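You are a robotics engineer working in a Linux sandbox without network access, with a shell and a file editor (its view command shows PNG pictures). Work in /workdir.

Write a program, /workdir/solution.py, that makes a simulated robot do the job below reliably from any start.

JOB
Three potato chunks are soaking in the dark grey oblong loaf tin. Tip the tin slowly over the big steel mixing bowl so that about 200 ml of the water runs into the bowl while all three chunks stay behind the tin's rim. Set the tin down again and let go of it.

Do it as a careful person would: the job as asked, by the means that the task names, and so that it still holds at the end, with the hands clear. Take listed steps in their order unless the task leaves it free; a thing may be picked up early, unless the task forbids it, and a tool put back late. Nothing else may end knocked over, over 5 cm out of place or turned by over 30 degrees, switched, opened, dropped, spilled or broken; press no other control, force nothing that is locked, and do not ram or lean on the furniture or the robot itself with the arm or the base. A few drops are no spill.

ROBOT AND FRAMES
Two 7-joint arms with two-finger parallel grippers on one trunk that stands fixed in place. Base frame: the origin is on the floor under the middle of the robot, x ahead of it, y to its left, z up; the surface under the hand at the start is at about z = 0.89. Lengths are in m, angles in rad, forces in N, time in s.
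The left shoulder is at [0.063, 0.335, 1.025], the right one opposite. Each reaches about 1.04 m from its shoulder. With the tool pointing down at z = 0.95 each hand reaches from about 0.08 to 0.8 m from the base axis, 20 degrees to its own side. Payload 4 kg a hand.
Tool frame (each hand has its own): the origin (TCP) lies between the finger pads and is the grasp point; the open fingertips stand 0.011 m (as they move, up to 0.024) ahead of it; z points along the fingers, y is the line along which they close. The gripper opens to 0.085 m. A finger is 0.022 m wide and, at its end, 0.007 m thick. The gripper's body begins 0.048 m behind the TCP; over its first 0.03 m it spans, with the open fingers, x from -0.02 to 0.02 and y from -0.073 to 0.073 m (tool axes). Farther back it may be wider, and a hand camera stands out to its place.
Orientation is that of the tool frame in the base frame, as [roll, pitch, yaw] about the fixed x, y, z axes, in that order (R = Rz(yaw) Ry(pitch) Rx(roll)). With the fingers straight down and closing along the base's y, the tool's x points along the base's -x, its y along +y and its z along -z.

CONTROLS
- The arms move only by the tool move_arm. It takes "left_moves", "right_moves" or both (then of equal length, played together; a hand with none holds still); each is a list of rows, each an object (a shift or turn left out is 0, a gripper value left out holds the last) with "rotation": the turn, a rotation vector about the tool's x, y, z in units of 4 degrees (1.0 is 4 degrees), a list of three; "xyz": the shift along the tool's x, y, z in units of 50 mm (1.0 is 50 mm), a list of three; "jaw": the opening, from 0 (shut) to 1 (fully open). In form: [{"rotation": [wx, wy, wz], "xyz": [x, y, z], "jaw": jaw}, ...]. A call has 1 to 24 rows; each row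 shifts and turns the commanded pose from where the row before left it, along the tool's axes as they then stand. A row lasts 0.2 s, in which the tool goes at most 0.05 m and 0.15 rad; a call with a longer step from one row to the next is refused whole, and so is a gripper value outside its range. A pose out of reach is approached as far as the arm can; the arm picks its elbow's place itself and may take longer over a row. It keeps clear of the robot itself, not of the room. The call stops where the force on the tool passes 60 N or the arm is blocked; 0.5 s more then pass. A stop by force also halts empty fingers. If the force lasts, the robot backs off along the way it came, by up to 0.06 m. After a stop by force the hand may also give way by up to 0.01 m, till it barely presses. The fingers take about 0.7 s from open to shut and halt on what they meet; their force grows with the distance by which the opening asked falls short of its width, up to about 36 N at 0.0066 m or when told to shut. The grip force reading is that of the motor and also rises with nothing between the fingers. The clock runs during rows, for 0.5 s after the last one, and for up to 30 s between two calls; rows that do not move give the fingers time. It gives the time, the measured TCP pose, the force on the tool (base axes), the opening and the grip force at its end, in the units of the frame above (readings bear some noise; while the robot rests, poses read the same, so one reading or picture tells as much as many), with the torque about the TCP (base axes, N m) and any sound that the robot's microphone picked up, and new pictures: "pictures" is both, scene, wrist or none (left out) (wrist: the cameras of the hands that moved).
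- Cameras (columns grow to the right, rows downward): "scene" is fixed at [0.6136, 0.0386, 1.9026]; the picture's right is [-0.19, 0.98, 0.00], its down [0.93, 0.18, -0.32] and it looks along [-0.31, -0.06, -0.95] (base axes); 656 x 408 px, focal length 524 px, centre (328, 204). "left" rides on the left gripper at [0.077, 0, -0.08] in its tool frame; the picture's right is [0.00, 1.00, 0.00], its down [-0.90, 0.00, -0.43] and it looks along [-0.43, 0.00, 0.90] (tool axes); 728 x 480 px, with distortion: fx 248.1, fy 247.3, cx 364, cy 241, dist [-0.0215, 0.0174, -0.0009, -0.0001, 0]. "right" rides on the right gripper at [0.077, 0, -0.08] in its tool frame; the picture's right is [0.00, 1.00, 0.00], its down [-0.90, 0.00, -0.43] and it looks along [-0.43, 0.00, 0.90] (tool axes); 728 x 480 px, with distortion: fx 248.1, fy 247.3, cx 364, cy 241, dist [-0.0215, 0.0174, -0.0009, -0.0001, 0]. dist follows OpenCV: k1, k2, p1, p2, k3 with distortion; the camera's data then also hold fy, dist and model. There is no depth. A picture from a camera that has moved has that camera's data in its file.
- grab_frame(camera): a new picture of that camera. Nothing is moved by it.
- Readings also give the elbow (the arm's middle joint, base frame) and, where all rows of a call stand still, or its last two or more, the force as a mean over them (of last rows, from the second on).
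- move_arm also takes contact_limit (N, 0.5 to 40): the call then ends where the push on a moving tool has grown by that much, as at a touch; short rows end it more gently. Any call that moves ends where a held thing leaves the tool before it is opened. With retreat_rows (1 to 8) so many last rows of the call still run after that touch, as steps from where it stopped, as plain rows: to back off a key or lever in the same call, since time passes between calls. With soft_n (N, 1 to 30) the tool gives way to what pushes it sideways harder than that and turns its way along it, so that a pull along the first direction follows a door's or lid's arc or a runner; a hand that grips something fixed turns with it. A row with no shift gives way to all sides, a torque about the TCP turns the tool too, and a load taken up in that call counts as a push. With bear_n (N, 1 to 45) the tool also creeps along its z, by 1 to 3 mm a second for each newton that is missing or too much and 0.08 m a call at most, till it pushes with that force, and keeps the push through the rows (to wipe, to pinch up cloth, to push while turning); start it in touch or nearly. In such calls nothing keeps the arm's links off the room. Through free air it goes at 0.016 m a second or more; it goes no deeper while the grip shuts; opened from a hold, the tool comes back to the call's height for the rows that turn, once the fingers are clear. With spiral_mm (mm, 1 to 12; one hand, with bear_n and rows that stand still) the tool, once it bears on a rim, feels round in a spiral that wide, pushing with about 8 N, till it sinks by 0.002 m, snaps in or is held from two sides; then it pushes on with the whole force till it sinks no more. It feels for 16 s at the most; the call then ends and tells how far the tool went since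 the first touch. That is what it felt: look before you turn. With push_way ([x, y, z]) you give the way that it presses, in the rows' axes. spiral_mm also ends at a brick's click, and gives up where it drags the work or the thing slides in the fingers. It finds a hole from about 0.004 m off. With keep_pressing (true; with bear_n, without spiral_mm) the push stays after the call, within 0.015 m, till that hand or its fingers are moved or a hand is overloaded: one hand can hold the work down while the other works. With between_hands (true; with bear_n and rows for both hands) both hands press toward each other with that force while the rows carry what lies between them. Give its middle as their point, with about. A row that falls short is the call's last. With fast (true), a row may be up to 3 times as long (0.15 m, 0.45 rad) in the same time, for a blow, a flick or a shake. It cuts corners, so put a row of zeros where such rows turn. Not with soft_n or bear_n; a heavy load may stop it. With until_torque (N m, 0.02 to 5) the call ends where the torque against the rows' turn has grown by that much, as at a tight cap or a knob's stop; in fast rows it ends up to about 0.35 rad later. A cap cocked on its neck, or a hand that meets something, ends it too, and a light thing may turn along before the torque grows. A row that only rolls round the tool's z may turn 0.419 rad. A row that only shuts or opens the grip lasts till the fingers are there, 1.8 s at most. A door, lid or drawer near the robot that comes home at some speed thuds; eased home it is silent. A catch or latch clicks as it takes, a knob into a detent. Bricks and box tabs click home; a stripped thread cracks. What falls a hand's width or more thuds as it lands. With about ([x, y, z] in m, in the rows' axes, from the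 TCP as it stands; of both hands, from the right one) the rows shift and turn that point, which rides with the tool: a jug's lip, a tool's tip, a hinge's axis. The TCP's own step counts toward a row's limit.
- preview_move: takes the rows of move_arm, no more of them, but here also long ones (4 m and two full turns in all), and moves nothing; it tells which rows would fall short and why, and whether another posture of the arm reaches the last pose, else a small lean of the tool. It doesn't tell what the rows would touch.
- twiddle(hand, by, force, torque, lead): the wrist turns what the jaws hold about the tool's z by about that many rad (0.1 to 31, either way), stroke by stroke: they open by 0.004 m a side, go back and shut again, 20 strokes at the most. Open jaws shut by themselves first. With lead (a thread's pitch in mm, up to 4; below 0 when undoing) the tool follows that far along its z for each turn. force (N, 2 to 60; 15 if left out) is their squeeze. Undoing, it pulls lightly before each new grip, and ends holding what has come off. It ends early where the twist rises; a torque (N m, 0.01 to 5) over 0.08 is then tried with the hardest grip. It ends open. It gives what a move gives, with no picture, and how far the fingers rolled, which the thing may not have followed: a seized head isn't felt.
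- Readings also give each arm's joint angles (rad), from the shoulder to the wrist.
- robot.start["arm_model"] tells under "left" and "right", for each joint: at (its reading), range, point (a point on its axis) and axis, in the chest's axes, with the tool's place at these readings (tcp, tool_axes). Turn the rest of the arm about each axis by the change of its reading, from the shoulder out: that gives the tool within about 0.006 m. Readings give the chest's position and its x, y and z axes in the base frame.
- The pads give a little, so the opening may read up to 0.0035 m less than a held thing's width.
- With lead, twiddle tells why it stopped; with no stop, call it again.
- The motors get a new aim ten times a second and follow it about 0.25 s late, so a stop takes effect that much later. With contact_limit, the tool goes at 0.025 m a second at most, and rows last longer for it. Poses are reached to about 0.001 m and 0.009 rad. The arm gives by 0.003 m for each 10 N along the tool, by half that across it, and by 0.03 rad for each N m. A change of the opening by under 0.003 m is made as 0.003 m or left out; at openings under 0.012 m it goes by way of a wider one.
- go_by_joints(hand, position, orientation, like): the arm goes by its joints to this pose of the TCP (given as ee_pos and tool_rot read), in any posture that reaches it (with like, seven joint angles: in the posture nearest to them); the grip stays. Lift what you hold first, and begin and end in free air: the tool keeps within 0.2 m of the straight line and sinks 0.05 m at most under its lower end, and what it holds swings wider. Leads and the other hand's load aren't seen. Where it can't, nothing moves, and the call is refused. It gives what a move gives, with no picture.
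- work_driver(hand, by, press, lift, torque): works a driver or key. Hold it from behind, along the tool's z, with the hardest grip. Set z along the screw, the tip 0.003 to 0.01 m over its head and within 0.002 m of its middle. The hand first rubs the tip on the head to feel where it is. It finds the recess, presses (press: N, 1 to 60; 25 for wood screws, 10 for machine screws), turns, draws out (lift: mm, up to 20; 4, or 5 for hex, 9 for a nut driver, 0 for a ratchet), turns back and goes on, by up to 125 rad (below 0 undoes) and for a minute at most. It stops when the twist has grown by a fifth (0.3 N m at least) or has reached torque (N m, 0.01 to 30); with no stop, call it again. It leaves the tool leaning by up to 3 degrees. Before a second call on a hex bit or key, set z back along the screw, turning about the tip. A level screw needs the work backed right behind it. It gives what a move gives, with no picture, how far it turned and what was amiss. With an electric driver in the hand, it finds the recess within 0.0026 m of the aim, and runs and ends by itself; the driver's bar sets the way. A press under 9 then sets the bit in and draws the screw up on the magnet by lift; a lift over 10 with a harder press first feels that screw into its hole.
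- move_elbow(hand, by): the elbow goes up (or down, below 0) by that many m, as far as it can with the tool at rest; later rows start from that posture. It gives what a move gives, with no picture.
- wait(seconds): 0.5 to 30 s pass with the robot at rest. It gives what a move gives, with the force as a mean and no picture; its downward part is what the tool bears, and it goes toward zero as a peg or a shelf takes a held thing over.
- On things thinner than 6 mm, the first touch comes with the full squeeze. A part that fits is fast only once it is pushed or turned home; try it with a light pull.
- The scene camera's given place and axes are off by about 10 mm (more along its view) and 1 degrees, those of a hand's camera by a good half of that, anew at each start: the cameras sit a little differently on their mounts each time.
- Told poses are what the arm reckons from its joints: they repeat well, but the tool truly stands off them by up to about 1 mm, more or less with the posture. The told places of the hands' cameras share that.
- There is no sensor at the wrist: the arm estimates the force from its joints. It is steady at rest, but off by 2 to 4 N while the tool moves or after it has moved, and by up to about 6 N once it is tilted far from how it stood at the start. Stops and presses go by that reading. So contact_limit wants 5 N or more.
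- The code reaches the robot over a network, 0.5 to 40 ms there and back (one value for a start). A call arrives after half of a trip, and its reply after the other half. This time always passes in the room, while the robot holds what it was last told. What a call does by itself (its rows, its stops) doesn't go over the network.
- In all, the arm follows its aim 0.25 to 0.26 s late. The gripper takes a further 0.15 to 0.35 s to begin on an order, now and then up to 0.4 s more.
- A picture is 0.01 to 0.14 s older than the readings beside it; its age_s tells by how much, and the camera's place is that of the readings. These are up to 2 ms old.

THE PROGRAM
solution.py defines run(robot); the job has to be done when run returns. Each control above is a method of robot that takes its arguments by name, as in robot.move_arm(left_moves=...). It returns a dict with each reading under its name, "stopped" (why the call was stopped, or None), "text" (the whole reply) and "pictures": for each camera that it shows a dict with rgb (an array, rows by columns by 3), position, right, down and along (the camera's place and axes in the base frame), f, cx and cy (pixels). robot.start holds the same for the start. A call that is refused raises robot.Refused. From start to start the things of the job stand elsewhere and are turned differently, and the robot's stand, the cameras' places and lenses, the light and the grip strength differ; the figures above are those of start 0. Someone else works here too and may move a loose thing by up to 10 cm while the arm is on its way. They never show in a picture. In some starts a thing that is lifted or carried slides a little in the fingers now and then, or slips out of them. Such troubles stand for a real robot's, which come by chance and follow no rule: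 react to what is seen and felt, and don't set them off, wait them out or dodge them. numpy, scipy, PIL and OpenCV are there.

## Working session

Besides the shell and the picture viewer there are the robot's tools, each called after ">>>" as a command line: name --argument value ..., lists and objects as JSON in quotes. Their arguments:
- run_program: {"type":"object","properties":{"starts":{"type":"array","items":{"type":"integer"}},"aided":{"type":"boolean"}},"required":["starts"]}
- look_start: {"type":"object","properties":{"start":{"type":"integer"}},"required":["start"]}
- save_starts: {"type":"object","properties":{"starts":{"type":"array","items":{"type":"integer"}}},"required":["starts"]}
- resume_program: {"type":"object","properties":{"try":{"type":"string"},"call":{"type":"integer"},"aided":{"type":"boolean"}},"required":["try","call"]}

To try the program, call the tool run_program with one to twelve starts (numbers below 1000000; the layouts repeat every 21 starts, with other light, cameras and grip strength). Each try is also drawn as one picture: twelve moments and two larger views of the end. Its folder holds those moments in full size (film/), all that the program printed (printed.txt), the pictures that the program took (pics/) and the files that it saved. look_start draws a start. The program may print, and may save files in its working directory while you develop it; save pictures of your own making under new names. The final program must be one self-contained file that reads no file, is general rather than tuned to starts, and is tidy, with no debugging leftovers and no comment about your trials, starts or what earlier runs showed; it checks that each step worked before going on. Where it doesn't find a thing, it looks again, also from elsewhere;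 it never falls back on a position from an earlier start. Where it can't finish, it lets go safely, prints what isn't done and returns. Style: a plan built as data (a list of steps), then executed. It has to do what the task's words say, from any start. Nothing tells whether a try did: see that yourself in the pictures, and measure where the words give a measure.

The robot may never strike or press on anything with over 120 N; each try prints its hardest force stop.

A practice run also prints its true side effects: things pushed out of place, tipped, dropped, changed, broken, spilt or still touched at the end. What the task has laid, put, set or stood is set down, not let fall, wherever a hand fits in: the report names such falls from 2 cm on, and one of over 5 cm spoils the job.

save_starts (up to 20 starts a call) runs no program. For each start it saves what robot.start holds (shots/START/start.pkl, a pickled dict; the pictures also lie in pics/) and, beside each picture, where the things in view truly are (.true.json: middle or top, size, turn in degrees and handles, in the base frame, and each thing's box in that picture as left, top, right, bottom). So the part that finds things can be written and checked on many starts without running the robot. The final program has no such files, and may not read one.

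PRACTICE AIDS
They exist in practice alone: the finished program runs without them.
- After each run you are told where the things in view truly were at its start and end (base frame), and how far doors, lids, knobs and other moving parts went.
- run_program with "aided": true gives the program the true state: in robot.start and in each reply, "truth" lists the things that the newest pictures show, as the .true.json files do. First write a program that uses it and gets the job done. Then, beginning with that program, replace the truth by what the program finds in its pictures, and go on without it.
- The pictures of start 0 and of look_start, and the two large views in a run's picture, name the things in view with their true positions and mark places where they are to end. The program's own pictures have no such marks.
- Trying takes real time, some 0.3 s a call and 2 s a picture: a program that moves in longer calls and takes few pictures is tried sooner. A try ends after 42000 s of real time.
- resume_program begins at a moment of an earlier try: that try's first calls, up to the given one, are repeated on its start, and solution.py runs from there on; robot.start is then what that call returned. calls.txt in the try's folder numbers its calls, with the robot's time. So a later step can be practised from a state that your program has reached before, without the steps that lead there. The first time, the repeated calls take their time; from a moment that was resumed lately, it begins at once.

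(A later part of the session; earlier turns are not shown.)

```bash
cd /workdir; cat > dev/zoom.py <<'E'
import pickle,numpy as np,cv2,sys,json
ims=[]
for i,c in [(2,'left'),(3,'left'),(8,'left'),(0,'right'),(3,'right'),(2,'scene'),(4,'scene'),(10,'scene')]:
    s=pickle.load(open(f'shots/{i}/start.pkl','rb'))
    t=[t for t in json.load(open(f'shots/{i}/pics/000_{c}.true.json'))['things'] if t['name']=='loaf tin'][0]
    b=t['box']; cx,cy=(b[0]+b[2])//2,(b[1]+b[3])//2
    im=cv2.getRectSubPix(s['pictures'][c]['rgb'][:,:,::-1].copy(),(170,170),(cx,cy))
    im=(255*(im/255.)**0.7).astype(np.uint8)
    ims.append(cv2.resize(im,None,fx=3,fy=3,interpolation=cv2.INTER_CUBIC))
cv2.imwrite('dev/z.png',np.vstack([np.hstack(ims[:4]),np.hstack(ims[4:])]))
E
python3 dev/zoom.py; python3 -c "
import json
for i in range(14):
  for t in json.load(open(f'shots/{i}/pics/000_left.true.json'))['things']:
    if t['name']=='potato chunk' and t['centre'][1]>0: print(i,t)
"; python3 -c "
import pickle
for i in range(14):
    s=pickle.load(open(f'shots/{i}/start.pkl','rb'))
    import numpy as np
    for c in ['left','right']:
        p=s['pictures'][c]; print(i,c,np.round(p['position']-s[c+'_ee_pos'],4),p['along'],p['f'],p['rgb'].shape,p.get('dist'),p.get('model'))
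    p=s['pictures']['scene']; print('    scene',p['position'],p['f'],p['rgb'].shape)
"
```

```text
0 {'name': 'potato chunk', 'centre': [0.431, 0.168, 0.91], 'size': [0.036, 0.045, 0.038], 'yaw': 180.0, 'tilt': 9, 'foot_top_z': [0.888, 0.932], 'box': [357, 237, 370, 253]}
0 {'name': 'potato chunk', 'centre': [0.496, 0.168, 0.909], 'size': [0.041, 0.038, 0.043], 'yaw': 180.0, 'tilt': 14, 'foot_top_z': [0.882, 0.937], 'box': [358, 269, 367, 288]}
1 {'name': 'potato chunk', 'centre': [0.416, 0.168, 0.907], 'size': [0.036, 0.038, 0.036], 'yaw': -179.0, 'tilt': 14, 'foot_top_z': [0.884, 0.93], 'box': [385, 210, 393, 225]}
1 {'name': 'potato chunk', 'centre': [0.481, 0.168, 0.91], 'size': [0.036, 0.045, 0.038], 'yaw': 179.0, 'tilt': 9, 'foot_top_z': [0.888, 0.932], 'box': [380, 243, 396, 261]}
1 {'name': 'potato chunk', 'centre': [0.546, 0.169, 0.909], 'size': [0.041, 0.038, 0.043], 'yaw': 180.0, 'tilt': 14, 'foot_top_z': [0.882, 0.937], 'box': [380, 274, 392, 295]}
2 {'name': 'potato chunk', 'centre': [0.416, 0.168, 0.907], 'size': [0.036, 0.038, 0.036], 'yaw': -179.0, 'tilt': 14, 'foot_top_z': [0.884, 0.93], 'box': [360, 223, 369, 238]}
2 {'name': 'potato chunk', 'centre': [0.481, 0.168, 0.91], 'size': [0.036, 0.045, 0.038], 'yaw': 179.0, 'tilt': 9, 'foot_top_z': [0.888, 0.932], 'box': [357, 255, 372, 273]}
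2 {'name': 'potato chunk', 'centre': [0.546, 0.169, 0.909], 'size': [0.041, 0.038, 0.043], 'yaw': 180.0, 'tilt': 14, 'foot_top_z': [0.882, 0.937], 'box': [358, 285, 369, 305]}
3 {'name': 'potato chunk', 'centre': [0.367, 0.218, 0.907], 'size': [0.036, 0.038, 0.036], 'yaw': -180.0, 'tilt': 14, 'foot_top_z': [0.884, 0.93], 'box': [403, 188, 413, 208]}
3 {'name': 'potato chunk', 'centre': [0.431, 0.218, 0.91], 'size': [0.036, 0.045, 0.038], 'yaw': 179.0, 'tilt': 9, 'foot_top_z': [0.888, 0.932], 'box': [395, 225, 416, 246]}
3 {'name': 'potato chunk', 'centre': [0.496, 0.219, 0.909], 'size': [0.041, 0.038, 0.043], 'yaw': -180.0, 'tilt': 14, 'foot_top_z': [0.882, 0.937], 'box': [394, 259, 408, 282]}
4 {'name': 'potato chunk', 'centre': [0.431, 0.119, 0.91], 'size': [0.036, 0.045, 0.038], 'yaw': 180.0, 'tilt': 9, 'foot_top_z': [0.888, 0.932], 'box': [350, 227, 362, 242]}
4 {'name': 'potato chunk', 'centre': [0.496, 0.118, 0.909], 'size': [0.041, 0.038, 0.043], 'yaw': 180.0, 'tilt': 14, 'foot_top_z': [0.882, 0.937], 'box': [350, 261, 359, 279]}
5 {'name': 'potato chunk', 'centre': [0.481, 0.168, 0.91], 'size': [0.036, 0.045, 0.038], 'yaw': 180.0, 'tilt': 9, 'foot_top_z': [0.888, 0.932], 'box': [373, 250, 387, 266]}
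5 {'name': 'potato chunk', 'centre': [0.546, 0.168, 0.909], 'size': [0.041, 0.038, 0.043], 'yaw': 180.0, 'tilt': 14, 'foot_top_z': [0.882, 0.937], 'box': [372, 281, 382, 299]}
6 {'name': 'potato chunk', 'centre': [0.416, 0.168, 0.907], 'size': [0.036, 0.038, 0.036], 'yaw': -179.0, 'tilt': 14, 'foot_top_z': [0.884, 0.93], 'box': [368, 218, 375, 232]}
6 {'name': 'potato chunk', 'centre': [0.481, 0.168, 0.91], 'size': [0.036, 0.045, 0.038], 'yaw': 179.0, 'tilt': 9, 'foot_top_z': [0.888, 0.932], 'box': [363, 252, 379, 271]}
6 {'name': 'potato chunk', 'centre': [0.546, 0.169, 0.909], 'size': [0.041, 0.038, 0.043], 'yaw': 180.0, 'tilt': 14, 'foot_top_z': [0.882, 0.937], 'box': [364, 284, 375, 304]}
7 {'name': 'potato chunk', 'centre': [0.416, 0.118, 0.907], 'size': [0.036, 0.038, 0.036], 'yaw': -180.0, 'tilt': 14, 'foot_top_z': [0.884, 0.93], 'box': [351, 214, 362, 231]}
7 {'name': 'potato chunk', 'centre': [0.481, 0.118, 0.91], 'size': [0.036, 0.045, 0.038], 'yaw': 179.0, 'tilt': 9, 'foot_top_z': [0.888, 0.932], 'box': [349, 247, 366, 267]}
7 {'name': 'potato chunk', 'centre': [0.546, 0.119, 0.909], 'size': [0.041, 0.038, 0.043], 'yaw': 180.0, 'tilt': 14, 'foot_top_z': [0.882, 0.937], 'box': [350, 280, 363, 301]}
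8 {'name': 'potato chunk', 'centre': [0.366, 0.218, 0.907], 'size': [0.036, 0.038, 0.036], 'yaw': -179.0, 'tilt': 14, 'foot_top_z': [0.884, 0.93], 'box': [371, 202, 377, 215]}
8 {'name': 'potato chunk', 'centre': [0.431, 0.218, 0.91], 'size': [0.036, 0.045, 0.038], 'yaw': 179.0, 'tilt': 9, 'foot_top_z': [0.888, 0.932], 'box': [366, 236, 381, 255]}
8 {'name': 'potato chunk', 'centre': [0.496, 0.218, 0.909], 'size': [0.041, 0.038, 0.043], 'yaw': -180.0, 'tilt': 14, 'foot_top_z': [0.882, 0.937], 'box': [366, 268, 377, 288]}
9 {'name': 'potato chunk', 'centre': [0.416, 0.168, 0.907], 'size': [0.036, 0.038, 0.036], 'yaw': -179.0, 'tilt': 14, 'foot_top_z': [0.884, 0.93], 'box': [396, 206, 405, 222]}
9 {'name': 'potato chunk', 'centre': [0.481, 0.168, 0.91], 'size': [0.036, 0.045, 0.038], 'yaw': 179.0, 'tilt': 9, 'foot_top_z': [0.888, 0.932], 'box': [390, 239, 407, 258]}
9 {'name': 'potato chunk', 'centre': [0.546, 0.169, 0.909], 'size': [0.041, 0.038, 0.043], 'yaw': 180.0, 'tilt': 14, 'foot_top_z': [0.882, 0.937], 'box': [388, 271, 401, 291]}
10 {'name': 'potato chunk', 'centre': [0.481, 0.169, 0.91], 'size': [0.036, 0.045, 0.038], 'yaw': 180.0, 'tilt': 9, 'foot_top_z': [0.888, 0.932], 'box': [387, 253, 397, 265]}
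10 {'name': 'potato chunk', 'centre': [0.546, 0.168, 0.909], 'size': [0.041, 0.038, 0.043], 'yaw': 180.0, 'tilt': 14, 'foot_top_z': [0.882, 0.937], 'box': [384, 284, 393, 299]}
11 {'name': 'potato chunk', 'centre': [0.466, 0.218, 0.907], 'size': [0.036, 0.038, 0.036], 'yaw': 180.0, 'tilt': 14, 'foot_top_z': [0.884, 0.93], 'box': [381, 254, 391, 270]}
11 {'name': 'potato chunk', 'centre': [0.531, 0.218, 0.91], 'size': [0.036, 0.045, 0.038], 'yaw': 179.0, 'tilt': 9, 'foot_top_z': [0.888, 0.932], 'box': [376, 283, 394, 300]}
11 {'name': 'potato chunk', 'centre': [0.596, 0.219, 0.909], 'size': [0.041, 0.038, 0.043], 'yaw': -180.0, 'tilt': 14, 'foot_top_z': [0.882, 0.937], 'box': [376, 310, 389, 329]}
12 {'name': 'potato chunk', 'centre': [0.431, 0.169, 0.91], 'size': [0.036, 0.045, 0.038], 'yaw': -180.0, 'tilt': 9, 'foot_top_z': [0.888, 0.932], 'box': [392, 224, 404, 239]}
12 {'name': 'potato chunk', 'centre': [0.496, 0.168, 0.909], 'size': [0.041, 0.038, 0.043], 'yaw': 180.0, 'tilt': 14, 'foot_top_z': [0.882, 0.937], 'box': [389, 259, 398, 276]}
13 {'name': 'potato chunk', 'centre': [0.531, 0.118, 0.91], 'size': [0.036, 0.045, 0.038], 'yaw': 180.0, 'tilt': 9, 'foot_top_z': [0.888, 0.932], 'box': [341, 277, 353, 290]}
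13 {'name': 'potato chunk', 'centre': [0.596, 0.118, 0.909], 'size': [0.041, 0.038, 0.043], 'yaw': 180.0, 'tilt': 14, 'foot_top_z': [0.882, 0.937], 'box': [342, 304, 350, 320]}
0 left [-0.0765 -0.0002  0.0802] [ 4.310e-01 -5.000e-04 -9.024e-01] 248.1 (480, 728, 3) [-0.0215  0.0174 -0.0009 -0.0001  0.    ] radial
0 right [-0.0775  0.      0.0801] [ 4.319e-01  6.000e-04 -9.019e-01] 248.1 (480, 728, 3) [-0.0215  0.0174 -0.0009 -0.0001  0.    ] radial
    scene [0.6136 0.0386 1.9026] 524.2 (408, 656, 3)
1 left [-0.0765  0.0002  0.0801] [ 4.291e-01 -9.000e-04 -9.033e-01] 248.1 (480, 728, 3) [-0.0215  0.0174 -0.0009 -0.0001  0.    ] radial
1 right [-0.0779  0.0004  0.0799] [ 0.4307 -0.0013 -0.9025] 248.1 (480, 728, 3) [-0.0215  0.0174 -0.0009 -0.0001  0.    ] radial
    scene [ 0.2508 -0.0106  1.9206] 560.5 (408, 656, 3)
2 left [-0.0769  0.0005  0.0802] [ 0.429   0.002  -0.9033] 248.1 (480, 728, 3) [-0.0215  0.0174 -0.0009 -0.0001  0.    ] radial
2 right [-0.0769 -0.0008  0.0803] [ 0.4293  0.0012 -0.9032] 248.1 (480, 728, 3) [-0.0215  0.0174 -0.0009 -0.0001  0.    ] radial
    scene [ 0.5234 -0.0712  1.9358] 560.5 (408, 656, 3)
3 left [-0.0774 -0.0001  0.08  ] [ 4.315e-01  2.000e-04 -9.021e-01] 248.1 (480, 728, 3) [-0.0215  0.0174 -0.0009 -0.0001  0.    ] radial
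3 right [-0.0754  0.      0.0781] [ 4.313e-01  3.000e-04 -9.022e-01] 248.1 (480, 728, 3) [-0.0215  0.0174 -0.0009 -0.0001  0.    ] radial
    scene [0.4333 0.4524 2.2142] 560.5 (408, 656, 3)
4 left [-0.0773 -0.0001  0.0802] [ 0.4293  0.001  -0.9031] 248.1 (480, 728, 3) [-0.0215  0.0174 -0.0009 -0.0001  0.    ] radial
4 right [-0.0764  0.0004  0.0802] [ 4.297e-01  8.000e-04 -9.030e-01] 248.1 (480, 728, 3) [-0.0215  0.0174 -0.0009 -0.0001  0.    ] radial
    scene [ 0.4562 -0.2857  1.916 ] 548.1 (408, 656, 3)
5 left [-0.0764 -0.0002  0.0799] [ 4.295e-01 -2.000e-04 -9.030e-01] 248.1 (480, 728, 3) [-0.0215  0.0174 -0.0009 -0.0001  0.    ] radial
5 right [-0.0778  0.0003  0.0802] [ 4.311e-01  3.000e-04 -9.023e-01] 248.1 (480, 728, 3) [-0.0215  0.0174 -0.0009 -0.0001  0.    ] radial
    scene [0.4336 0.2791 1.8832] 495.3 (408, 656, 3)
6 left [-0.0771 -0.0003  0.0799] [ 4.310e-01 -7.000e-04 -9.023e-01] 248.1 (480, 728, 3) [-0.0215  0.0174 -0.0009 -0.0001  0.    ] radial
6 right [-0.0769  0.0004  0.0801] [ 4.311e-01  4.000e-04 -9.023e-01] 248.1 (480, 728, 3) [-0.0215  0.0174 -0.0009 -0.0001  0.    ] radial
    scene [ 0.4897 -0.1998  1.9372] 548.3 (408, 656, 3)
7 left [-0.0778  0.      0.0802] [ 4.298e-01 -3.000e-04 -9.030e-01] 248.1 (480, 728, 3) [-0.0215  0.0174 -0.0009 -0.0001  0.    ] radial
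7 right [-0.076  -0.0003  0.0802] [ 4.300e-01 -3.000e-04 -9.029e-01] 248.1 (480, 728, 3) [-0.0215  0.0174 -0.0009 -0.0001  0.    ] radial
    scene [ 0.4652 -0.2671  1.9427] 487.6 (408, 656, 3)
8 left [-0.0771  0.0004  0.0802] [ 4.292e-01 -5.000e-04 -9.032e-01] 248.1 (480, 728, 3) [-0.0215  0.0174 -0.0009 -0.0001  0.    ] radial
8 right [-0.0767 -0.0008  0.0802] [ 4.289e-01 -7.000e-04 -9.033e-01] 248.1 (480, 728, 3) [-0.0215  0.0174 -0.0009 -0.0001  0.    ] radial
    scene [0.456  0.0479 1.9326] 560.5 (408, 656, 3)
9 left [-0.0773 -0.0001  0.0802] [ 4.304e-01 -9.000e-04 -9.026e-01] 248.1 (480, 728, 3) [-0.0215  0.0174 -0.0009 -0.0001  0.    ] radial
9 right [-0.0765  0.0002  0.0801] [ 4.329e-01 -9.000e-04 -9.014e-01] 248.1 (480, 728, 3) [-0.0215  0.0174 -0.0009 -0.0001  0.    ] radial
    scene [0.5091 0.3261 2.2442] 560.5 (408, 656, 3)
10 left [-0.0767  0.0005  0.0801] [ 0.4291 -0.0031 -0.9033] 248.1 (480, 728, 3) [-0.0215  0.0174 -0.0009 -0.0001  0.    ] radial
10 right [-0.0773 -0.0007  0.0803] [ 0.4291 -0.0024 -0.9033] 248.1 (480, 728, 3) [-0.0215  0.0174 -0.0009 -0.0001  0.    ] radial
    scene [ 0.6589 -0.1952  1.8859] 560.5 (408, 656, 3)
11 left [-0.0776  0.0002  0.0797] [ 4.320e-01  6.000e-04 -9.019e-01] 248.1 (480, 728, 3) [-0.0215  0.0174 -0.0009 -0.0001  0.    ] radial
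11 right [-0.0764  0.0001  0.08  ] [ 0.431   0.0017 -0.9024] 248.1 (480, 728, 3) [-0.0215  0.0174 -0.0009 -0.0001  0.    ] radial
    scene [0.5805 0.0662 1.9309] 560.5 (408, 656, 3)
12 left [-0.0773  0.0002  0.08  ] [ 4.318e-01 -4.000e-04 -9.020e-01] 248.1 (480, 728, 3) [-0.0215  0.0174 -0.0009 -0.0001  0.    ] radial
12 right [-0.0762 -0.0008  0.0801] [ 0.4279  0.0023 -0.9039] 248.1 (480, 728, 3) [-0.0215  0.0174 -0.0009 -0.0001  0.    ] radial
    scene [0.6035 0.1384 1.9021] 426.3 (408, 656, 3)
13 left [-0.0773  0.0001  0.0801] [ 0.4299 -0.0021 -0.9029] 248.1 (480, 728, 3) [-0.0215  0.0174 -0.0009 -0.0001  0.    ] radial
13 right [-0.0763 -0.0006  0.08  ] [ 0.4294 -0.0025 -0.9031] 248.1 (480, 728, 3) [-0.0215  0.0174 -0.0009 -0.0001  0.    ] radial
    scene [ 0.5427 -0.3041  1.9028] 560.5 (408, 656, 3)
```

View /workdir/dev/z.png

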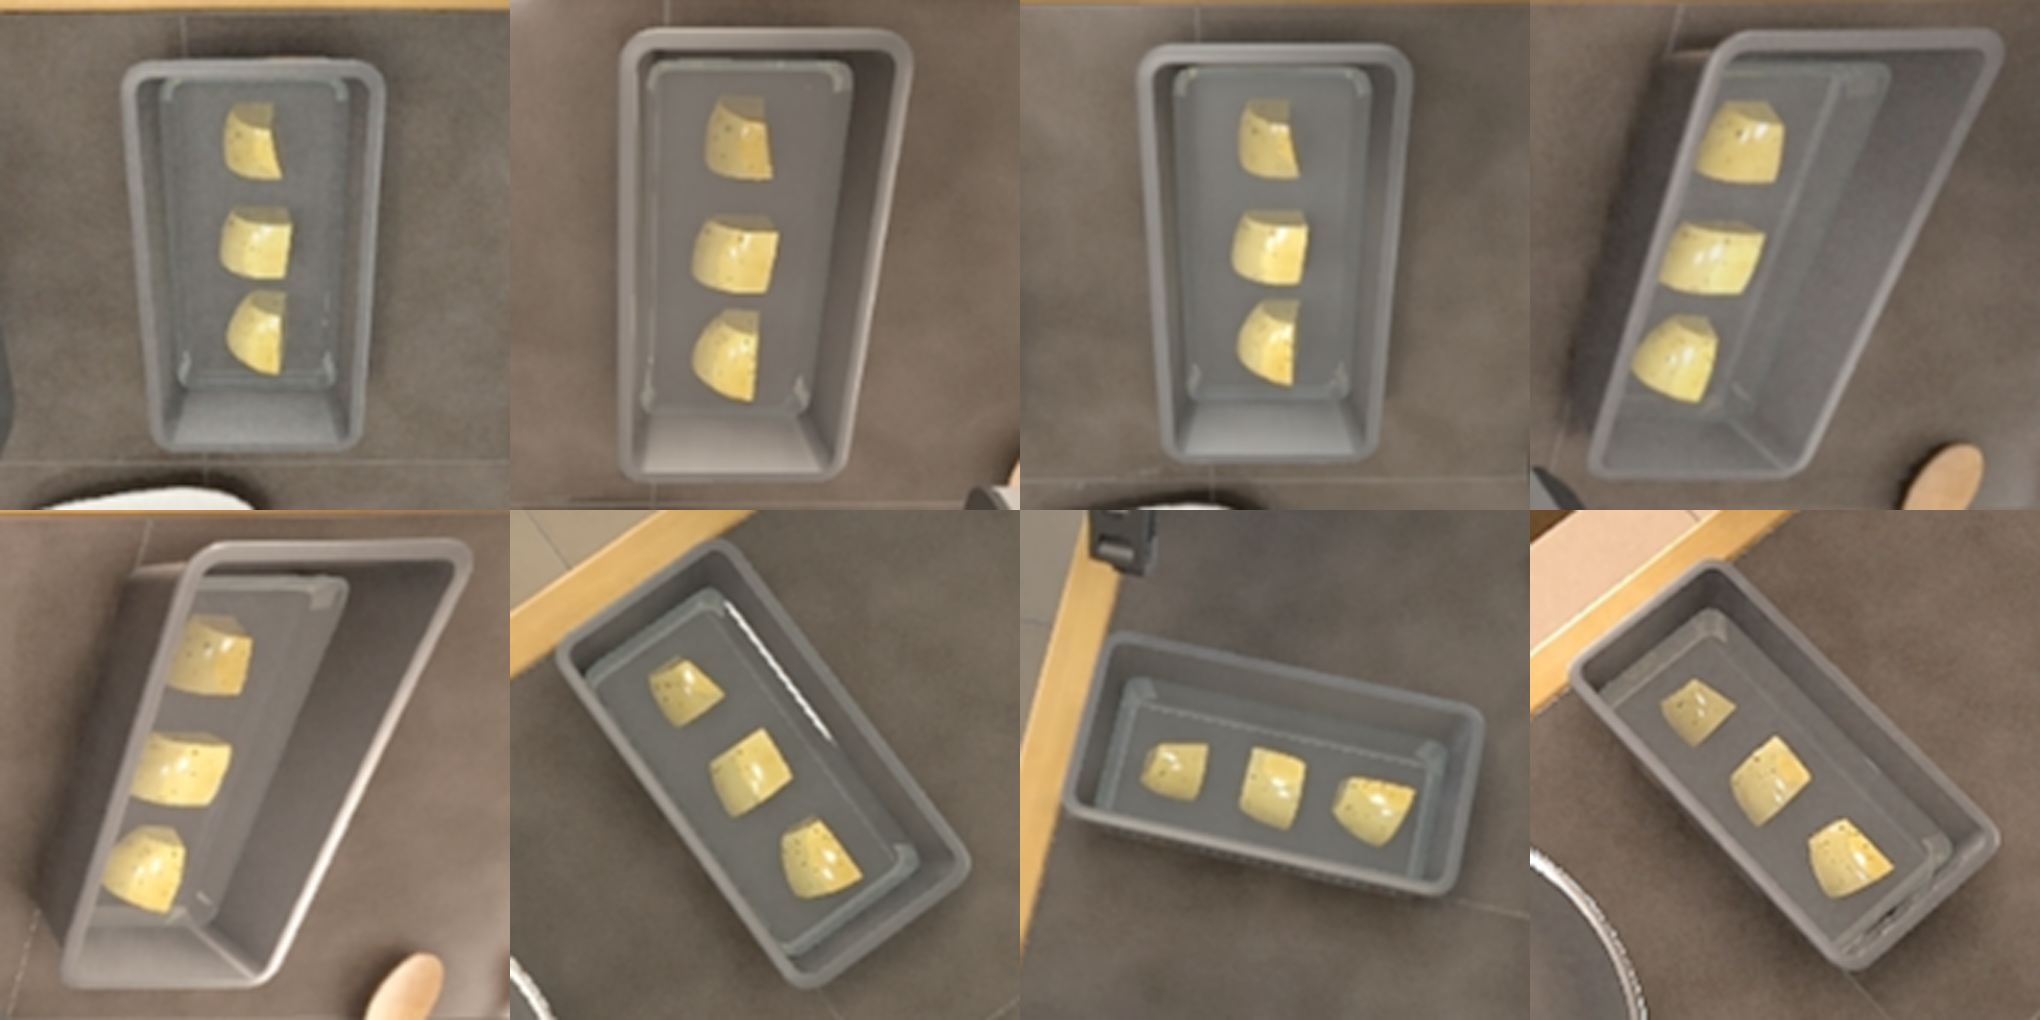

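```bash
cd /workdir; cat > dev/lib.py <<'E'
import numpy as np, pickle, cv2
from scipy.spatial.transform import Rotation as Rot
np.set_printoptions(precision=4,suppress=True,linewidth=200)
DOWN=np.diag([-1.,1,-1])
def rv(v): return Rot.from_rotvec(v).as_matrix()
def Rx(d): return rv([np.radians(d),0,0])
def Ry(d): return rv([0,np.radians(d),0])
def Rz(d): return rv([0,0,np.radians(d)])
class Bot:
    def __init__(s,robot):
        s.r=robot; s.last=robot.start; s.log=[]; s.cmd={}
        for h in('left','right'): s.cmd[h]=s.pose(h)
    def pose(s,h):
        return np.array(s.last[h+'_ee_pos'],float),Rot.from_euler('xyz',s.last[h+'_tool_rot']).as_matrix()
    def note(s,r,tag=''):
        if 'left_ee_pos' in r or 'right_ee_pos' in r: s.last={**s.last,**r}
        s.log.append((tag,r,dict(s.cmd)))
        if r.get('stopped'): print('STOPPED',tag,r['stopped'])
        return r
    def path(s,h,poses,jaw=None,tag='',**kw):
        rows=[];p,R=s.cmd[h]
        for q,Q in poses:
            row={'xyz':(R.T@(q-p)/0.05).tolist(),'rotation':(Rot.from_matrix(R.T@Q).as_rotvec()/np.radians(4)).tolist()}
            if jaw is not None: row['jaw']=jaw
            rows.append(row);p,R=q,Q
        pics=kw.pop('pictures',None)
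        for i in range(0,len(rows),24):
            k=dict(kw)
            if pics and i+24>=len(rows): k['pictures']=pics
            r=s.r.move_arm(**{h+'_moves':rows[i:i+24]},**k)
            s.cmd[h]=poses[min(i+24,len(rows))-1]
            s.note(r,tag)
            if r.get('stopped'):
                s.cmd[h]=s.pose(h);break
        return r
    def go(s,h,q,Q=None,v=0.03,w=0.1,ease=False,**kw):
        p,R=s.cmd[h]; q=np.array(q,float); Q=R if Q is None else Q
        d=Rot.from_matrix(R.T@Q).as_rotvec()
        n=max(1,int(np.ceil(max(np.linalg.norm(q-p)/v,np.linalg.norm(d)/w)*(1.6 if ease else 1))))
        t=np.arange(1,n+1)/n
        if ease: t=(1-np.cos(np.pi*t))/2
        return s.path(h,[(p+(q-p)*k,R@rv(d*k)) for k in t],**kw)
    def jaw(s,h,j,tag='jaw',**kw): return s.note(s.r.move_arm(**{h+'_moves':[{'jaw':j}]},**kw),tag)
    def wait(s,t,tag='wait'): return s.note(s.r.wait(seconds=t),tag)
    def grab(s,c,tag='grab'): return s.note(s.r.grab_frame(camera=c),tag)
    def show(s,h,tag=''):
        p,R=s.pose(h);q,Q=s.cmd[h];r=s.last
        print(f"{tag:12s} t={r['clock']:.1f} dp={np.round((p-q)*1000,1)} dr={np.round(np.degrees(Rot.from_matrix(R@Q.T).as_rotvec()),2)} F={r[h+'_force']} M={r[h+'_moment']} w={r[h+'_width']} g={r[h+'_grasp_force']}",{k:v for k,v in s.log[-1][1].items() if 'sound' in k or 'hear' in k})
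    def save(s,n='log.pkl'): pickle.dump(s.log,open(n,'wb'))
def truth(r,name): return [t for t in r['truth'] if t['name']==name] if isinstance(r['truth'],list) else [t for t in r['truth']['things'] if t['name']==name]
E
cat > dev/e1.py <<'E'
def run(robot):
    b=Bot(robot)
    print(type(robot.start['truth']))
    tin=np.array(truth(robot.start,'loaf tin')[0]['centre']); print(truth(robot.start,'loaf tin'))
    h='left'
    b.go('right',b.cmd['right'][0]+[0,-0.1,0.03])
    def view(cam,R,tag):
        p=np.array(cam)-R@[0.077,0,-0.08]
        r=b.go(h,p,R,pictures='wrist',tag=tag); b.show(h,tag); return r
    r=view(tin+[0,0,0.22],Ry(25.5)@DOWN,'top')
    print(r['text']); print(r.keys())
    view(tin+[-0.06,0,0.2],Ry(10)@DOWN,'back')
    view(tin+[0,0.11,0.17],Rx(-30)@Ry(25.5)@DOWN,'left')
    view(tin+[0,0.2,0.09],Rx(-60)@Ry(25.5)@DOWN,'leftlow')
    view(tin+[0,0,0.25],Ry(25.5)@DOWN,'top2')
    view(tin+[0,-0.09,0.2],Rx(20)@Ry(25.5)@DOWN,'right')
    P=tin+[0,0.06,0.2]
    b.go(h,P,DOWN)
    for k,d in enumerate([[0,0,-.03],[0,0,-.03],[0,0,.03],[0,0,-.03],[0.03,0,0],[0,0,-.03],[0,0.03,0],[0,0,-.03]]):
        b.go(h,P+d);b.go(h,P,v=0.01);b.show(h,str(d))
        for j in range(3): r=b.wait(2);b.show(h,'  wait')
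    print(r['text'])
    b.save()
E
cat dev/lib.py dev/e1.py > solution.py
```

```text
(no output)
```

>>> run_program --starts '[2]' --aided true

```text
start 2: the program ran to its end; ended at 92 s after 48 calls; force stops 0; side effects: none; picture: runs/002_start2/film.png
truly, at the start (base frame, m): loaf tin middle [0.48, 0.17, 0.925], turned 180.0 degrees; steel mixing bowl middle [0.513, -0.146, 0.952], turned -98.0 degrees; potato chunk middle [0.416, 0.168, 0.907], turned -179.0 degrees; potato chunk middle [0.481, 0.168, 0.91], turned 179.0 degrees; potato chunk middle [0.546, 0.169, 0.909], turned 180.0 degrees; wire clasp middle [0.73, -0.237, 1.029], turned to 0.0 degrees (shut 0.0, open 150.0); rosemary sprig middle [0.496, -0.453, 0.966], turned 134.0 degrees; red onion slice middle [0.535, -0.416, 0.938], turned -153.0 degrees; green pepper strip middle [0.414, -0.468, 0.939], turned 178.0 degrees
truly, at the end (base frame, m): loaf tin middle [0.48, 0.17, 0.925], turned 180.0 degrees; steel mixing bowl middle [0.513, -0.146, 0.952], turned -98.0 degrees; potato chunk middle [0.481, 0.168, 0.91], turned 179.0 degrees; potato chunk middle [0.546, 0.169, 0.909], turned 180.0 degrees; potato chunk middle [0.416, 0.168, 0.907], turned -179.0 degrees; wooden spoon middle [0.77, 0.41, 0.898], turned -172.0 degrees; rosemary sprig middle [0.496, -0.453, 0.966], turned 134.0 degrees; rosemary sprig middle [0.371, -0.496, 0.958], turned 16.0 degrees; green pepper strip middle [0.414, -0.468, 0.939], turned 178.0 degrees; orange pepper strip middle [0.461, -0.478, 0.948], turned 161.0 degrees; red onion slice middle [0.535, -0.416, 0.938], turned -153.0 degrees; tongs middle [0.763, 0.506, 0.905], turned 176.0 degrees; potato chunk middle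 [0.461, -0.462, 0.931], turned -125.0 degrees; red onion slice middle [0.479, -0.439, 0.921], turned 9.0 degrees; potato chunk middle [0.404, -0.487, 0.939], turned 109.0 degrees; red pepper strip middle [0.431, -0.496, 0.945], turned -143.0 degrees
truly, parts that move: wire clasp turns from 0 (shut) to 150 (open) degrees: 0 at the start, 0 to 0 on the way, 0 at the end; cutlery drawer slides from 0 (shut) to 400 (open) mm: 0 at the start, 0 to 0 on the way, 0 at the end
p=[-0.4 71.8 -7.9] dr=[-18.08  -0.6    0.11] F=[1.6, 0.7, -1.4] M=[-0.14, 0.27, -0.03] w=0.0851 g=0.1 {}
  wait       t=63.3 dp=[-0.4 71.7 -7.9] dr=[-18.08  -0.6    0.11] F=[1.5, 0.7, -1.3] M=[-0.14, 0.25, -0.03] w=0.0851 g=0.1 {}
[0, 0, -0.03] t=65.5 dp=[-0.6 71.8 -7.1] dr=[-18.08  -0.6    0.11] F=[-0.7, 0.1, -0.1] M=[0.04, 0.05, -0.1] w=0.0851 g=0.2 {}
  wait       t=68.0 dp=[-0.6 71.9 -7.5] dr=[-18.08  -0.6    0.11] F=[-0.7, 0.1, -0.1] M=[0.04, 0.06, -0.1] w=0.0851 g=0.1 {}
  wait       t=70.5 dp=[-0.6 71.8 -7.5] dr=[-18.08  -0.6    0.11] F=[-0.7, 0.2, -0.1] M=[0.02, 0.05, -0.09] w=0.0851 g=0.1 {}
  wait       t=73.1 dp=[-0.6 71.8 -7.5] dr=[-18.08  -0.6    0.11] F=[-0.7, 0.1, -0.1] M=[0.04, 0.05, -0.09] w=0.0851 g=0.1 {}
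[0, 0.03, 0] t=74.9 dp=[-0.8 72.1 -7.8] dr=[-18.02  -0.66   0.11] F=[-0.5, 1.3, 0.3] M=[-0.1, 0.0, 0.07] w=0.0851 g=0.1 {}
  wait       t=77.4 dp=[-0.9 72.1 -7.7] dr=[-18.08  -0.6    0.11] F=[-1.1, 0.0, 0.3] M=[0.03, -0.05, 0.07] w=0.0851 g=0.0 {}
  wait       t=79.9 dp=[-0.9 72.1 -7.7] dr=[-18.08  -0.6    0.11] F=[-1.1, 0.0, 0.2] M=[0.03, -0.04, 0.07] w=0.0851 g=0.1 {}
  wait       t=82.4 dp=[-1.  72.1 -7.7] dr=[-18.08  -0.6    0.11] F=[-1.0, 0.0, 0.2] M=[0.03, -0.04, 0.07] w=0.0851 g=0.1 {}
[0, 0, -0.03] t=84.6 dp=[-0.9 71.7 -7.9] dr=[-18.08  -0.6    0.11] F=[-0.4, 0.7, 1.5] M=[0.09, 0.05, -0.02] w=0.0851 g=0.2 {}
  wait       t=87.1 dp=[-0.8 71.9 -8.1] dr=[-18.08  -0.6    0.11] F=[-0.3, 0.8, 1.5] M=[0.08, 0.07, -0.02] w=0.0851 g=0.1 {}
  wait       t=89.6 dp=[-0.8 72.  -8.1] dr=[-18.08  -0.6    0.11] F=[-0.3, 0.7, 1.5] M=[0.1, 0.07, -0.02] w=0.0851 g=0.1 {}
  wait       t=92.1 dp=[-0.8 72.  -8.1] dr=[-18.08  -0.6    0.11] F=[-0.4, 0.8, 1.5] M=[0.08, 0.05, -0.02] w=0.0851 g=0.2 {}
clock: 92.1
left_ee_pos: [0.4792, 0.302, 1.1169]
left_tool_rot: [-2.826, 0.01, -3.138]
left_force: [-0.4, 0.8, 1.5]
left_mean force: [-0.35, 0.72, 1.51]
left_moment: [0.08, 0.05, -0.02]
left_width: 0.0851
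left_grasp_force: 0.2
left_joint angles: [-0.913, 0.531, -1.295, 1.351, 0.211, 1.517, 2.827]
left_elbow: [0.179, 0.5001, 1.3907]
right_ee_pos: [0.3523, -0.2305, 1.2563]
right_tool_rot: [-3.141, 0.0, 3.14]
right_force: [1.3, -0.5, 0.3]
right_mean force: [1.34, -0.44, 0.28]
right_moment: [0.27, 0.35, -0.09]
right_width: 0.0851
right_grasp_force: 0.1
right_joint angles: [0.365, 0.044, 0.045, 1.134, -0.002, 1.963, 2.82]
right_elbow: [0.0789, -0.328, 1.4449]
chest position: [0.0001, 0.0001, 1.0248]
chest axes: [[1.0, 0.0, 0.0], [0.0, 1.0, 0.0], [0.0, 0.0, 1.0]]
```

```bash
cd /workdir; ls runs/002_start2 runs/002_start2/pics; cut -c1-190 runs/002_start2/printed.txt | head -70; cat runs/002_start2/calls.txt | head -12 | cut -c1-200
```

```text
runs/002_start2:
calls.txt
film
film.png
log.pkl
pics
printed.txt
solution.py

runs/002_start2/pics:
000_left.json
000_left.png
000_right.json
000_right.png
000_scene.json
000_scene.png
002_left.json
002_left.png
003_left.json
003_left.png
004_left.json
004_left.png
006_left.json
006_left.png
007_left.json
007_left.png
009_left.json
009_left.png
<class 'list'>
[{'name': 'loaf tin', 'centre': [0.48, 0.17, 0.925], 'size': [0.25, 0.13, 0.07], 'yaw': 180.0, 'tilt': 0, 'foot_top_z': [0.89, 0.96]}]
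top          t=3.8 dp=[ 0.  -0.5 -0.3] dr=[-0.19 -0.   -0.12] F=[-0.1, 0.2, 1.6] M=[-0.03, -0.13, 0.03] w=0.0851 g=0.0 {}
clock: 3.8
left_ee_pos: [0.5151, 0.1695, 1.0393]
left_tool_rot: [-3.138, -0.445, 3.138]
left_force: [-0.1, 0.2, 1.6]
left_moment: [-0.03, -0.13, 0.03]
left_width: 0.0851
left_grasp_force: 0.0
left_joint angles: [0.279, 0.778, 0.04, 0.812, -0.145, 1.983, 2.873]
left_elbow: [0.3461, 0.2541, 1.324]
right_ee_pos: [0.3523, -0.2306, 1.2563]
right_tool_rot: [-3.141, 0.0, 3.14]
right_force: [2.6, -0.6, 0.3]
right_moment: [-0.01, 0.39, -0.15]
right_width: 0.0851
right_grasp_force: 0.1
right_joint angles: [0.365, 0.042, 0.045, 1.134, -0.002, 1.963, 2.819]
right_elbow: [0.0789, -0.329, 1.445]
left joints allow a turn about the tool's z of: [0.175, -6.109]
chest position: [0.0001, 0.0001, 1.0248]
chest axes: [[1.0, 0.0, 0.0], [0.0, 1.0, 0.0], [0.0, 0.0, 1.0]]
dict_keys(['stopped', 'text', 'clock', 'left_ee_pos', 'left_tool_rot', 'left_force', 'left_moment', 'left_width', 'left_grasp_force', 'left_joint angles', 'left_elbow', 'right_ee_pos', 'righ
back         t=4.9 dp=[-0.4  0.6 -0.4] dr=[-0.09 -0.09 -0.08] F=[-1.7, -0.2, -0.4] M=[0.17, -0.14, -0.04] w=0.0851 g=0.1 {}
left         t=6.6 dp=[-0.1 -0.   0.8] dr=[-0.12 -0.15 -0.22] F=[0.0, -0.8, -0.1] M=[0.06, 0.14, -0.16] w=0.0851 g=0.2 {}
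leftlow      t=8.4 dp=[-0.1  0.7  0.4] dr=[-0.35 -0.1   0.13] F=[-0.8, -2.1, 0.3] M=[0.11, 0.03, 0.08] w=0.0851 g=0.1 {}
top2         t=11.7 dp=[-0.1  3.1 -3.2] dr=[-1.79 -0.11  0.07] F=[-2.7, 0.9, 0.6] M=[-0.05, -0.36, 0.0] w=0.0851 g=0.1 {}
right        t=12.7 dp=[-0.1 46.9 33. ] dr=[-18.26  -0.29   0.02] F=[-0.7, -0.8, 1.3] M=[0.08, -0.08, -0.08] w=0.0851 g=0.2 {}
[0, 0, -0.03] t=16.8 dp=[-1.1 72.1 -7.6] dr=[-18.08  -0.67   0.16] F=[-1.1, -0.3, -2.1] M=[-0.09, -0.06, 0.04] w=0.0851 g=0.1 {}
  wait       t=19.4 dp=[-1.3 71.9 -7.8] dr=[-18.08  -0.66   0.1 ] F=[-1.2, -0.3, -2.0] M=[-0.08, -0.06, 0.04] w=0.0851 g=0.0 {}
  wait       t=21.9 dp=[-1.3 71.9 -7.8] dr=[-18.08  -0.66   0.1 ] F=[-1.2, -0.4, -2.0] M=[-0.08, -0.06, 0.04] w=0.0851 g=0.0 {}
  wait       t=24.4 dp=[-1.3 71.9 -7.8] dr=[-18.08  -0.66   0.1 ] F=[-1.1, -0.3, -1.9] M=[-0.07, -0.06, 0.04] w=0.0851 g=0.0 {}
[0, 0, -0.03] t=26.6 dp=[-0.6 72.3 -7.5] dr=[-18.08  -0.66   0.1 ] F=[-0.4, 0.3, -0.5] M=[-0.06, 0.02, -0.05] w=0.0851 g=0.0 {}
  wait       t=29.1 dp=[-0.7 72.1 -7.3] dr=[-18.08  -0.66   0.1 ] F=[-0.9, 0.1, 0.1] M=[-0.02, -0.04, 0.03] w=0.0851 g=0.0 {}
  wait       t=31.6 dp=[-0.7 72.1 -7.3] dr=[-18.08  -0.66   0.1 ] F=[-0.9, 0.1, 0.1] M=[-0.02, -0.03, 0.02] w=0.0851 g=0.1 {}
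  wait       t=34.1 dp=[-0.7 72.1 -7.3] dr=[-18.08  -0.66   0.1 ] F=[-1.0, 0.1, 0.2] M=[-0.02, -0.04, 0.03] w=0.0851 g=0.1 {}
[0, 0, 0.03] t=36.3 dp=[-0.1 72.3 -7.6] dr=[-18.08  -0.54   0.12] F=[-0.7, -0.9, 1.1] M=[0.16, 0.07, 0.1] w=0.0851 g=0.1 {}
  wait       t=38.8 dp=[-0.1 72.3 -7.3] dr=[-18.08  -0.66   0.1 ] F=[-0.8, -1.0, 1.2] M=[0.16, 0.07, 0.1] w=0.0851 g=0.1 {}
  wait       t=41.3 dp=[-0.1 72.3 -7.3] dr=[-18.08  -0.66   0.1 ] F=[-0.7, -1.0, 1.1] M=[0.16, 0.08, 0.1] w=0.0851 g=0.0 {}
  wait       t=43.9 dp=[-0.1 72.3 -7.3] dr=[-18.08  -0.66   0.1 ] F=[-0.7, -1.0, 1.2] M=[0.15, 0.07, 0.1] w=0.0851 g=0.1 {}
[0, 0, -0.03] t=46.1 dp=[-1.2 71.9 -7.1] dr=[-18.08  -0.66   0.1 ] F=[0.0, -0.4, 0.6] M=[0.15, 0.11, 0.02] w=0.0851 g=0.1 {}
  wait       t=48.6 dp=[-1.2 71.9 -7.5] dr=[-18.08  -0.66   0.1 ] F=[0.0, -0.4, 0.5] M=[0.14, 0.11, 0.01] w=0.0851 g=0.1 {}
  wait       t=51.1 dp=[-1.2 71.9 -7.5] dr=[-18.08  -0.66   0.1 ] F=[0.0, -0.4, 0.6] M=[0.16, 0.11, 0.01] w=0.0851 g=0.0 {}
  wait       t=53.6 dp=[-1.2 71.9 -7.5] dr=[-18.08  -0.66   0.1 ] F=[0.0, -0.3, 0.6] M=[0.14, 0.11, 0.01] w=0.0851 g=0.0 {}
[0.03, 0, 0] t=55.8 dp=[-0.6 71.8 -7.8] dr=[-18.08  -0.73   0.21] F=[1.5, 0.9, -1.3] M=[-0.15, 0.25, -0.03] w=0.0851 g=0.1 {}
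  wait       t=58.3 dp=[-0.4 71.7 -7.9] dr=[-18.08  -0.6    0.11] F=[1.5, 0.8, -1.4] M=[-0.15, 0.25, -0.03] w=0.0851 g=0.1 {}
  wait       t=60.8 dp=[-0.4 71.8 -7.9] dr=[-18.08  -0.6    0.11] F=[1.6, 0.7, -1.4] M=[-0.14, 0.27, -0.03] w=0.0851 g=0.1 {}
  wait       t=63.3 dp=[-0.4 71.7 -7.9] dr=[-18.08  -0.6    0.11] F=[1.5, 0.7, -1.3] M=[-0.14, 0.25, -0.03] w=0.0851 g=0.1 {}
[0, 0, -0.03] t=65.5 dp=[-0.6 71.8 -7.1] dr=[-18.08  -0.6    0.11] F=[-0.7, 0.1, -0.1] M=[0.04, 0.05, -0.1] w=0.0851 g=0.2 {}
  wait       t=68.0 dp=[-0.6 71.9 -7.5] dr=[-18.08  -0.6    0.11] F=[-0.7, 0.1, -0.1] M=[0.04, 0.06, -0.1] w=0.0851 g=0.1 {}
  wait       t=70.5 dp=[-0.6 71.8 -7.5] dr=[-18.08  -0.6    0.11] F=[-0.7, 0.2, -0.1] M=[0.02, 0.05, -0.09] w=0.0851 g=0.1 {}
  wait       t=73.1 dp=[-0.6 71.8 -7.5] dr=[-18.08  -0.6    0.11] F=[-0.7, 0.1, -0.1] M=[0.04, 0.05, -0.09] w=0.0851 g=0.1 {}
[0, 0.03, 0] t=74.9 dp=[-0.8 72.1 -7.8] dr=[-18.02  -0.66   0.11] F=[-0.5, 1.3, 0.3] M=[-0.1, 0.0, 0.07] w=0.0851 g=0.1 {}
  wait       t=77.4 dp=[-0.9 72.1 -7.7] dr=[-18.08  -0.6    0.11] F=[-1.1, 0.0, 0.3] M=[0.03, -0.05, 0.07] w=0.0851 g=0.0 {}
  wait       t=79.9 dp=[-0.9 72.1 -7.7] dr=[-18.08  -0.6    0.11] F=[-1.1, 0.0, 0.2] M=[0.03, -0.04, 0.07] w=0.0851 g=0.1 {}
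  wait       t=82.4 dp=[-1.  72.1 -7.7] dr=[-18.08  -0.6    0.11] F=[-1.0, 0.0, 0.2] M=[0.03, -0.04, 0.07] w=0.0851 g=0.1 {}
[0, 0, -0.03] t=84.6 dp=[-0.9 71.7 -7.9] dr=[-18.08  -0.6    0.11] F=[-0.4, 0.7, 1.5] M=[0.09, 0.05, -0.02] w=0.0851 g=0.2 {}
  wait       t=87.1 dp=[-0.8 71.9 -8.1] dr=[-18.08  -0.6    0.11] F=[-0.3, 0.8, 1.5] M=[0.08, 0.07, -0.02] w=0.0851 g=0.1 {}
  wait       t=89.6 dp=[-0.8 72.  -8.1] dr=[-18.08  -0.6    0.11] F=[-0.3, 0.7, 1.5] M=[0.1, 0.07, -0.02] w=0.0851 g=0.1 {}
  wait       t=92.1 dp=[-0.8 72.  -8.1] dr=[-18.08  -0.6    0.11] F=[-0.4, 0.8, 1.5] M=[0.08, 0.05, -0.02] w=0.0851 g=0.2 {}
clock: 92.1
left_ee_pos: [0.4792, 0.302, 1.1169]
left_tool_rot: [-2.826, 0.01, -3.138]
left_force: [-0.4, 0.8, 1.5]
left_mean force: [-0.35, 0.72, 1.51]
left_moment: [0.08, 0.05, -0.02]
left_width: 0.0851
left_grasp_force: 0.2
left_joint angles: [-0.913, 0.531, -1.295, 1.351, 0.211, 1.517, 2.827]
1 1.5 s move_arm
2 3.8 s move_arm
3 4.9 s move_arm
4 6.6 s move_arm
5 8.4 s move_arm
6 11.7 s move_arm
7 12.7 s move_arm
8 14.6 s move_arm
9 15.5 s move_arm
10 16.8 s move_arm
11 19.4 s wait
12 21.9 s wait
```

```bash
cd /workdir; cat > dev/mont.py <<'E'
import sys,cv2,numpy as np
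# usage: mont.py out cols scale gamma files...
out,cols,sc,g=sys.argv[1],int(sys.argv[2]),float(sys.argv[3]),float(sys.argv[4])
ims=[]
for f in sys.argv[5:]:
    crop=None
    if '@' in f: f,c=f.split('@'); crop=list(map(int,c.split(',')))
    im=cv2.imread(f)
    if crop: im=im[crop[1]:crop[3],crop[0]:crop[2]]
    im=(255*(im/255.)**g).astype(np.uint8)
    im=cv2.resize(im,None,fx=sc,fy=sc,interpolation=cv2.INTER_CUBIC if sc>1 else cv2.INTER_AREA)
    cv2.putText(im,f.split('/')[-1][:-4],(3,16),0,0.55,(0,255,255),1)
    ims.append(im)
H=max(i.shape[0] for i in ims);W=max(i.shape[1] for i in ims)
ims=[cv2.copyMakeBorder(i,0,H-i.shape[0],0,W-i.shape[1],0) for i in ims]
while len(ims)%cols: ims.append(ims[0]*0)
cv2.imwrite(out,np.vstack([np.hstack(ims[i:i+cols]) for i in range(0,len(ims),cols)]))
E
P=runs/002_start2/pics; python3 dev/mont.py dev/m.png 2 1.8 0.8 $P/002_left.png@110,20,620,420 $P/003_left.png@110,20,620,420 $P/004_left.png@110,20,620,420 $P/006_left.png@110,20,620,420
```

```text
(no output)
```

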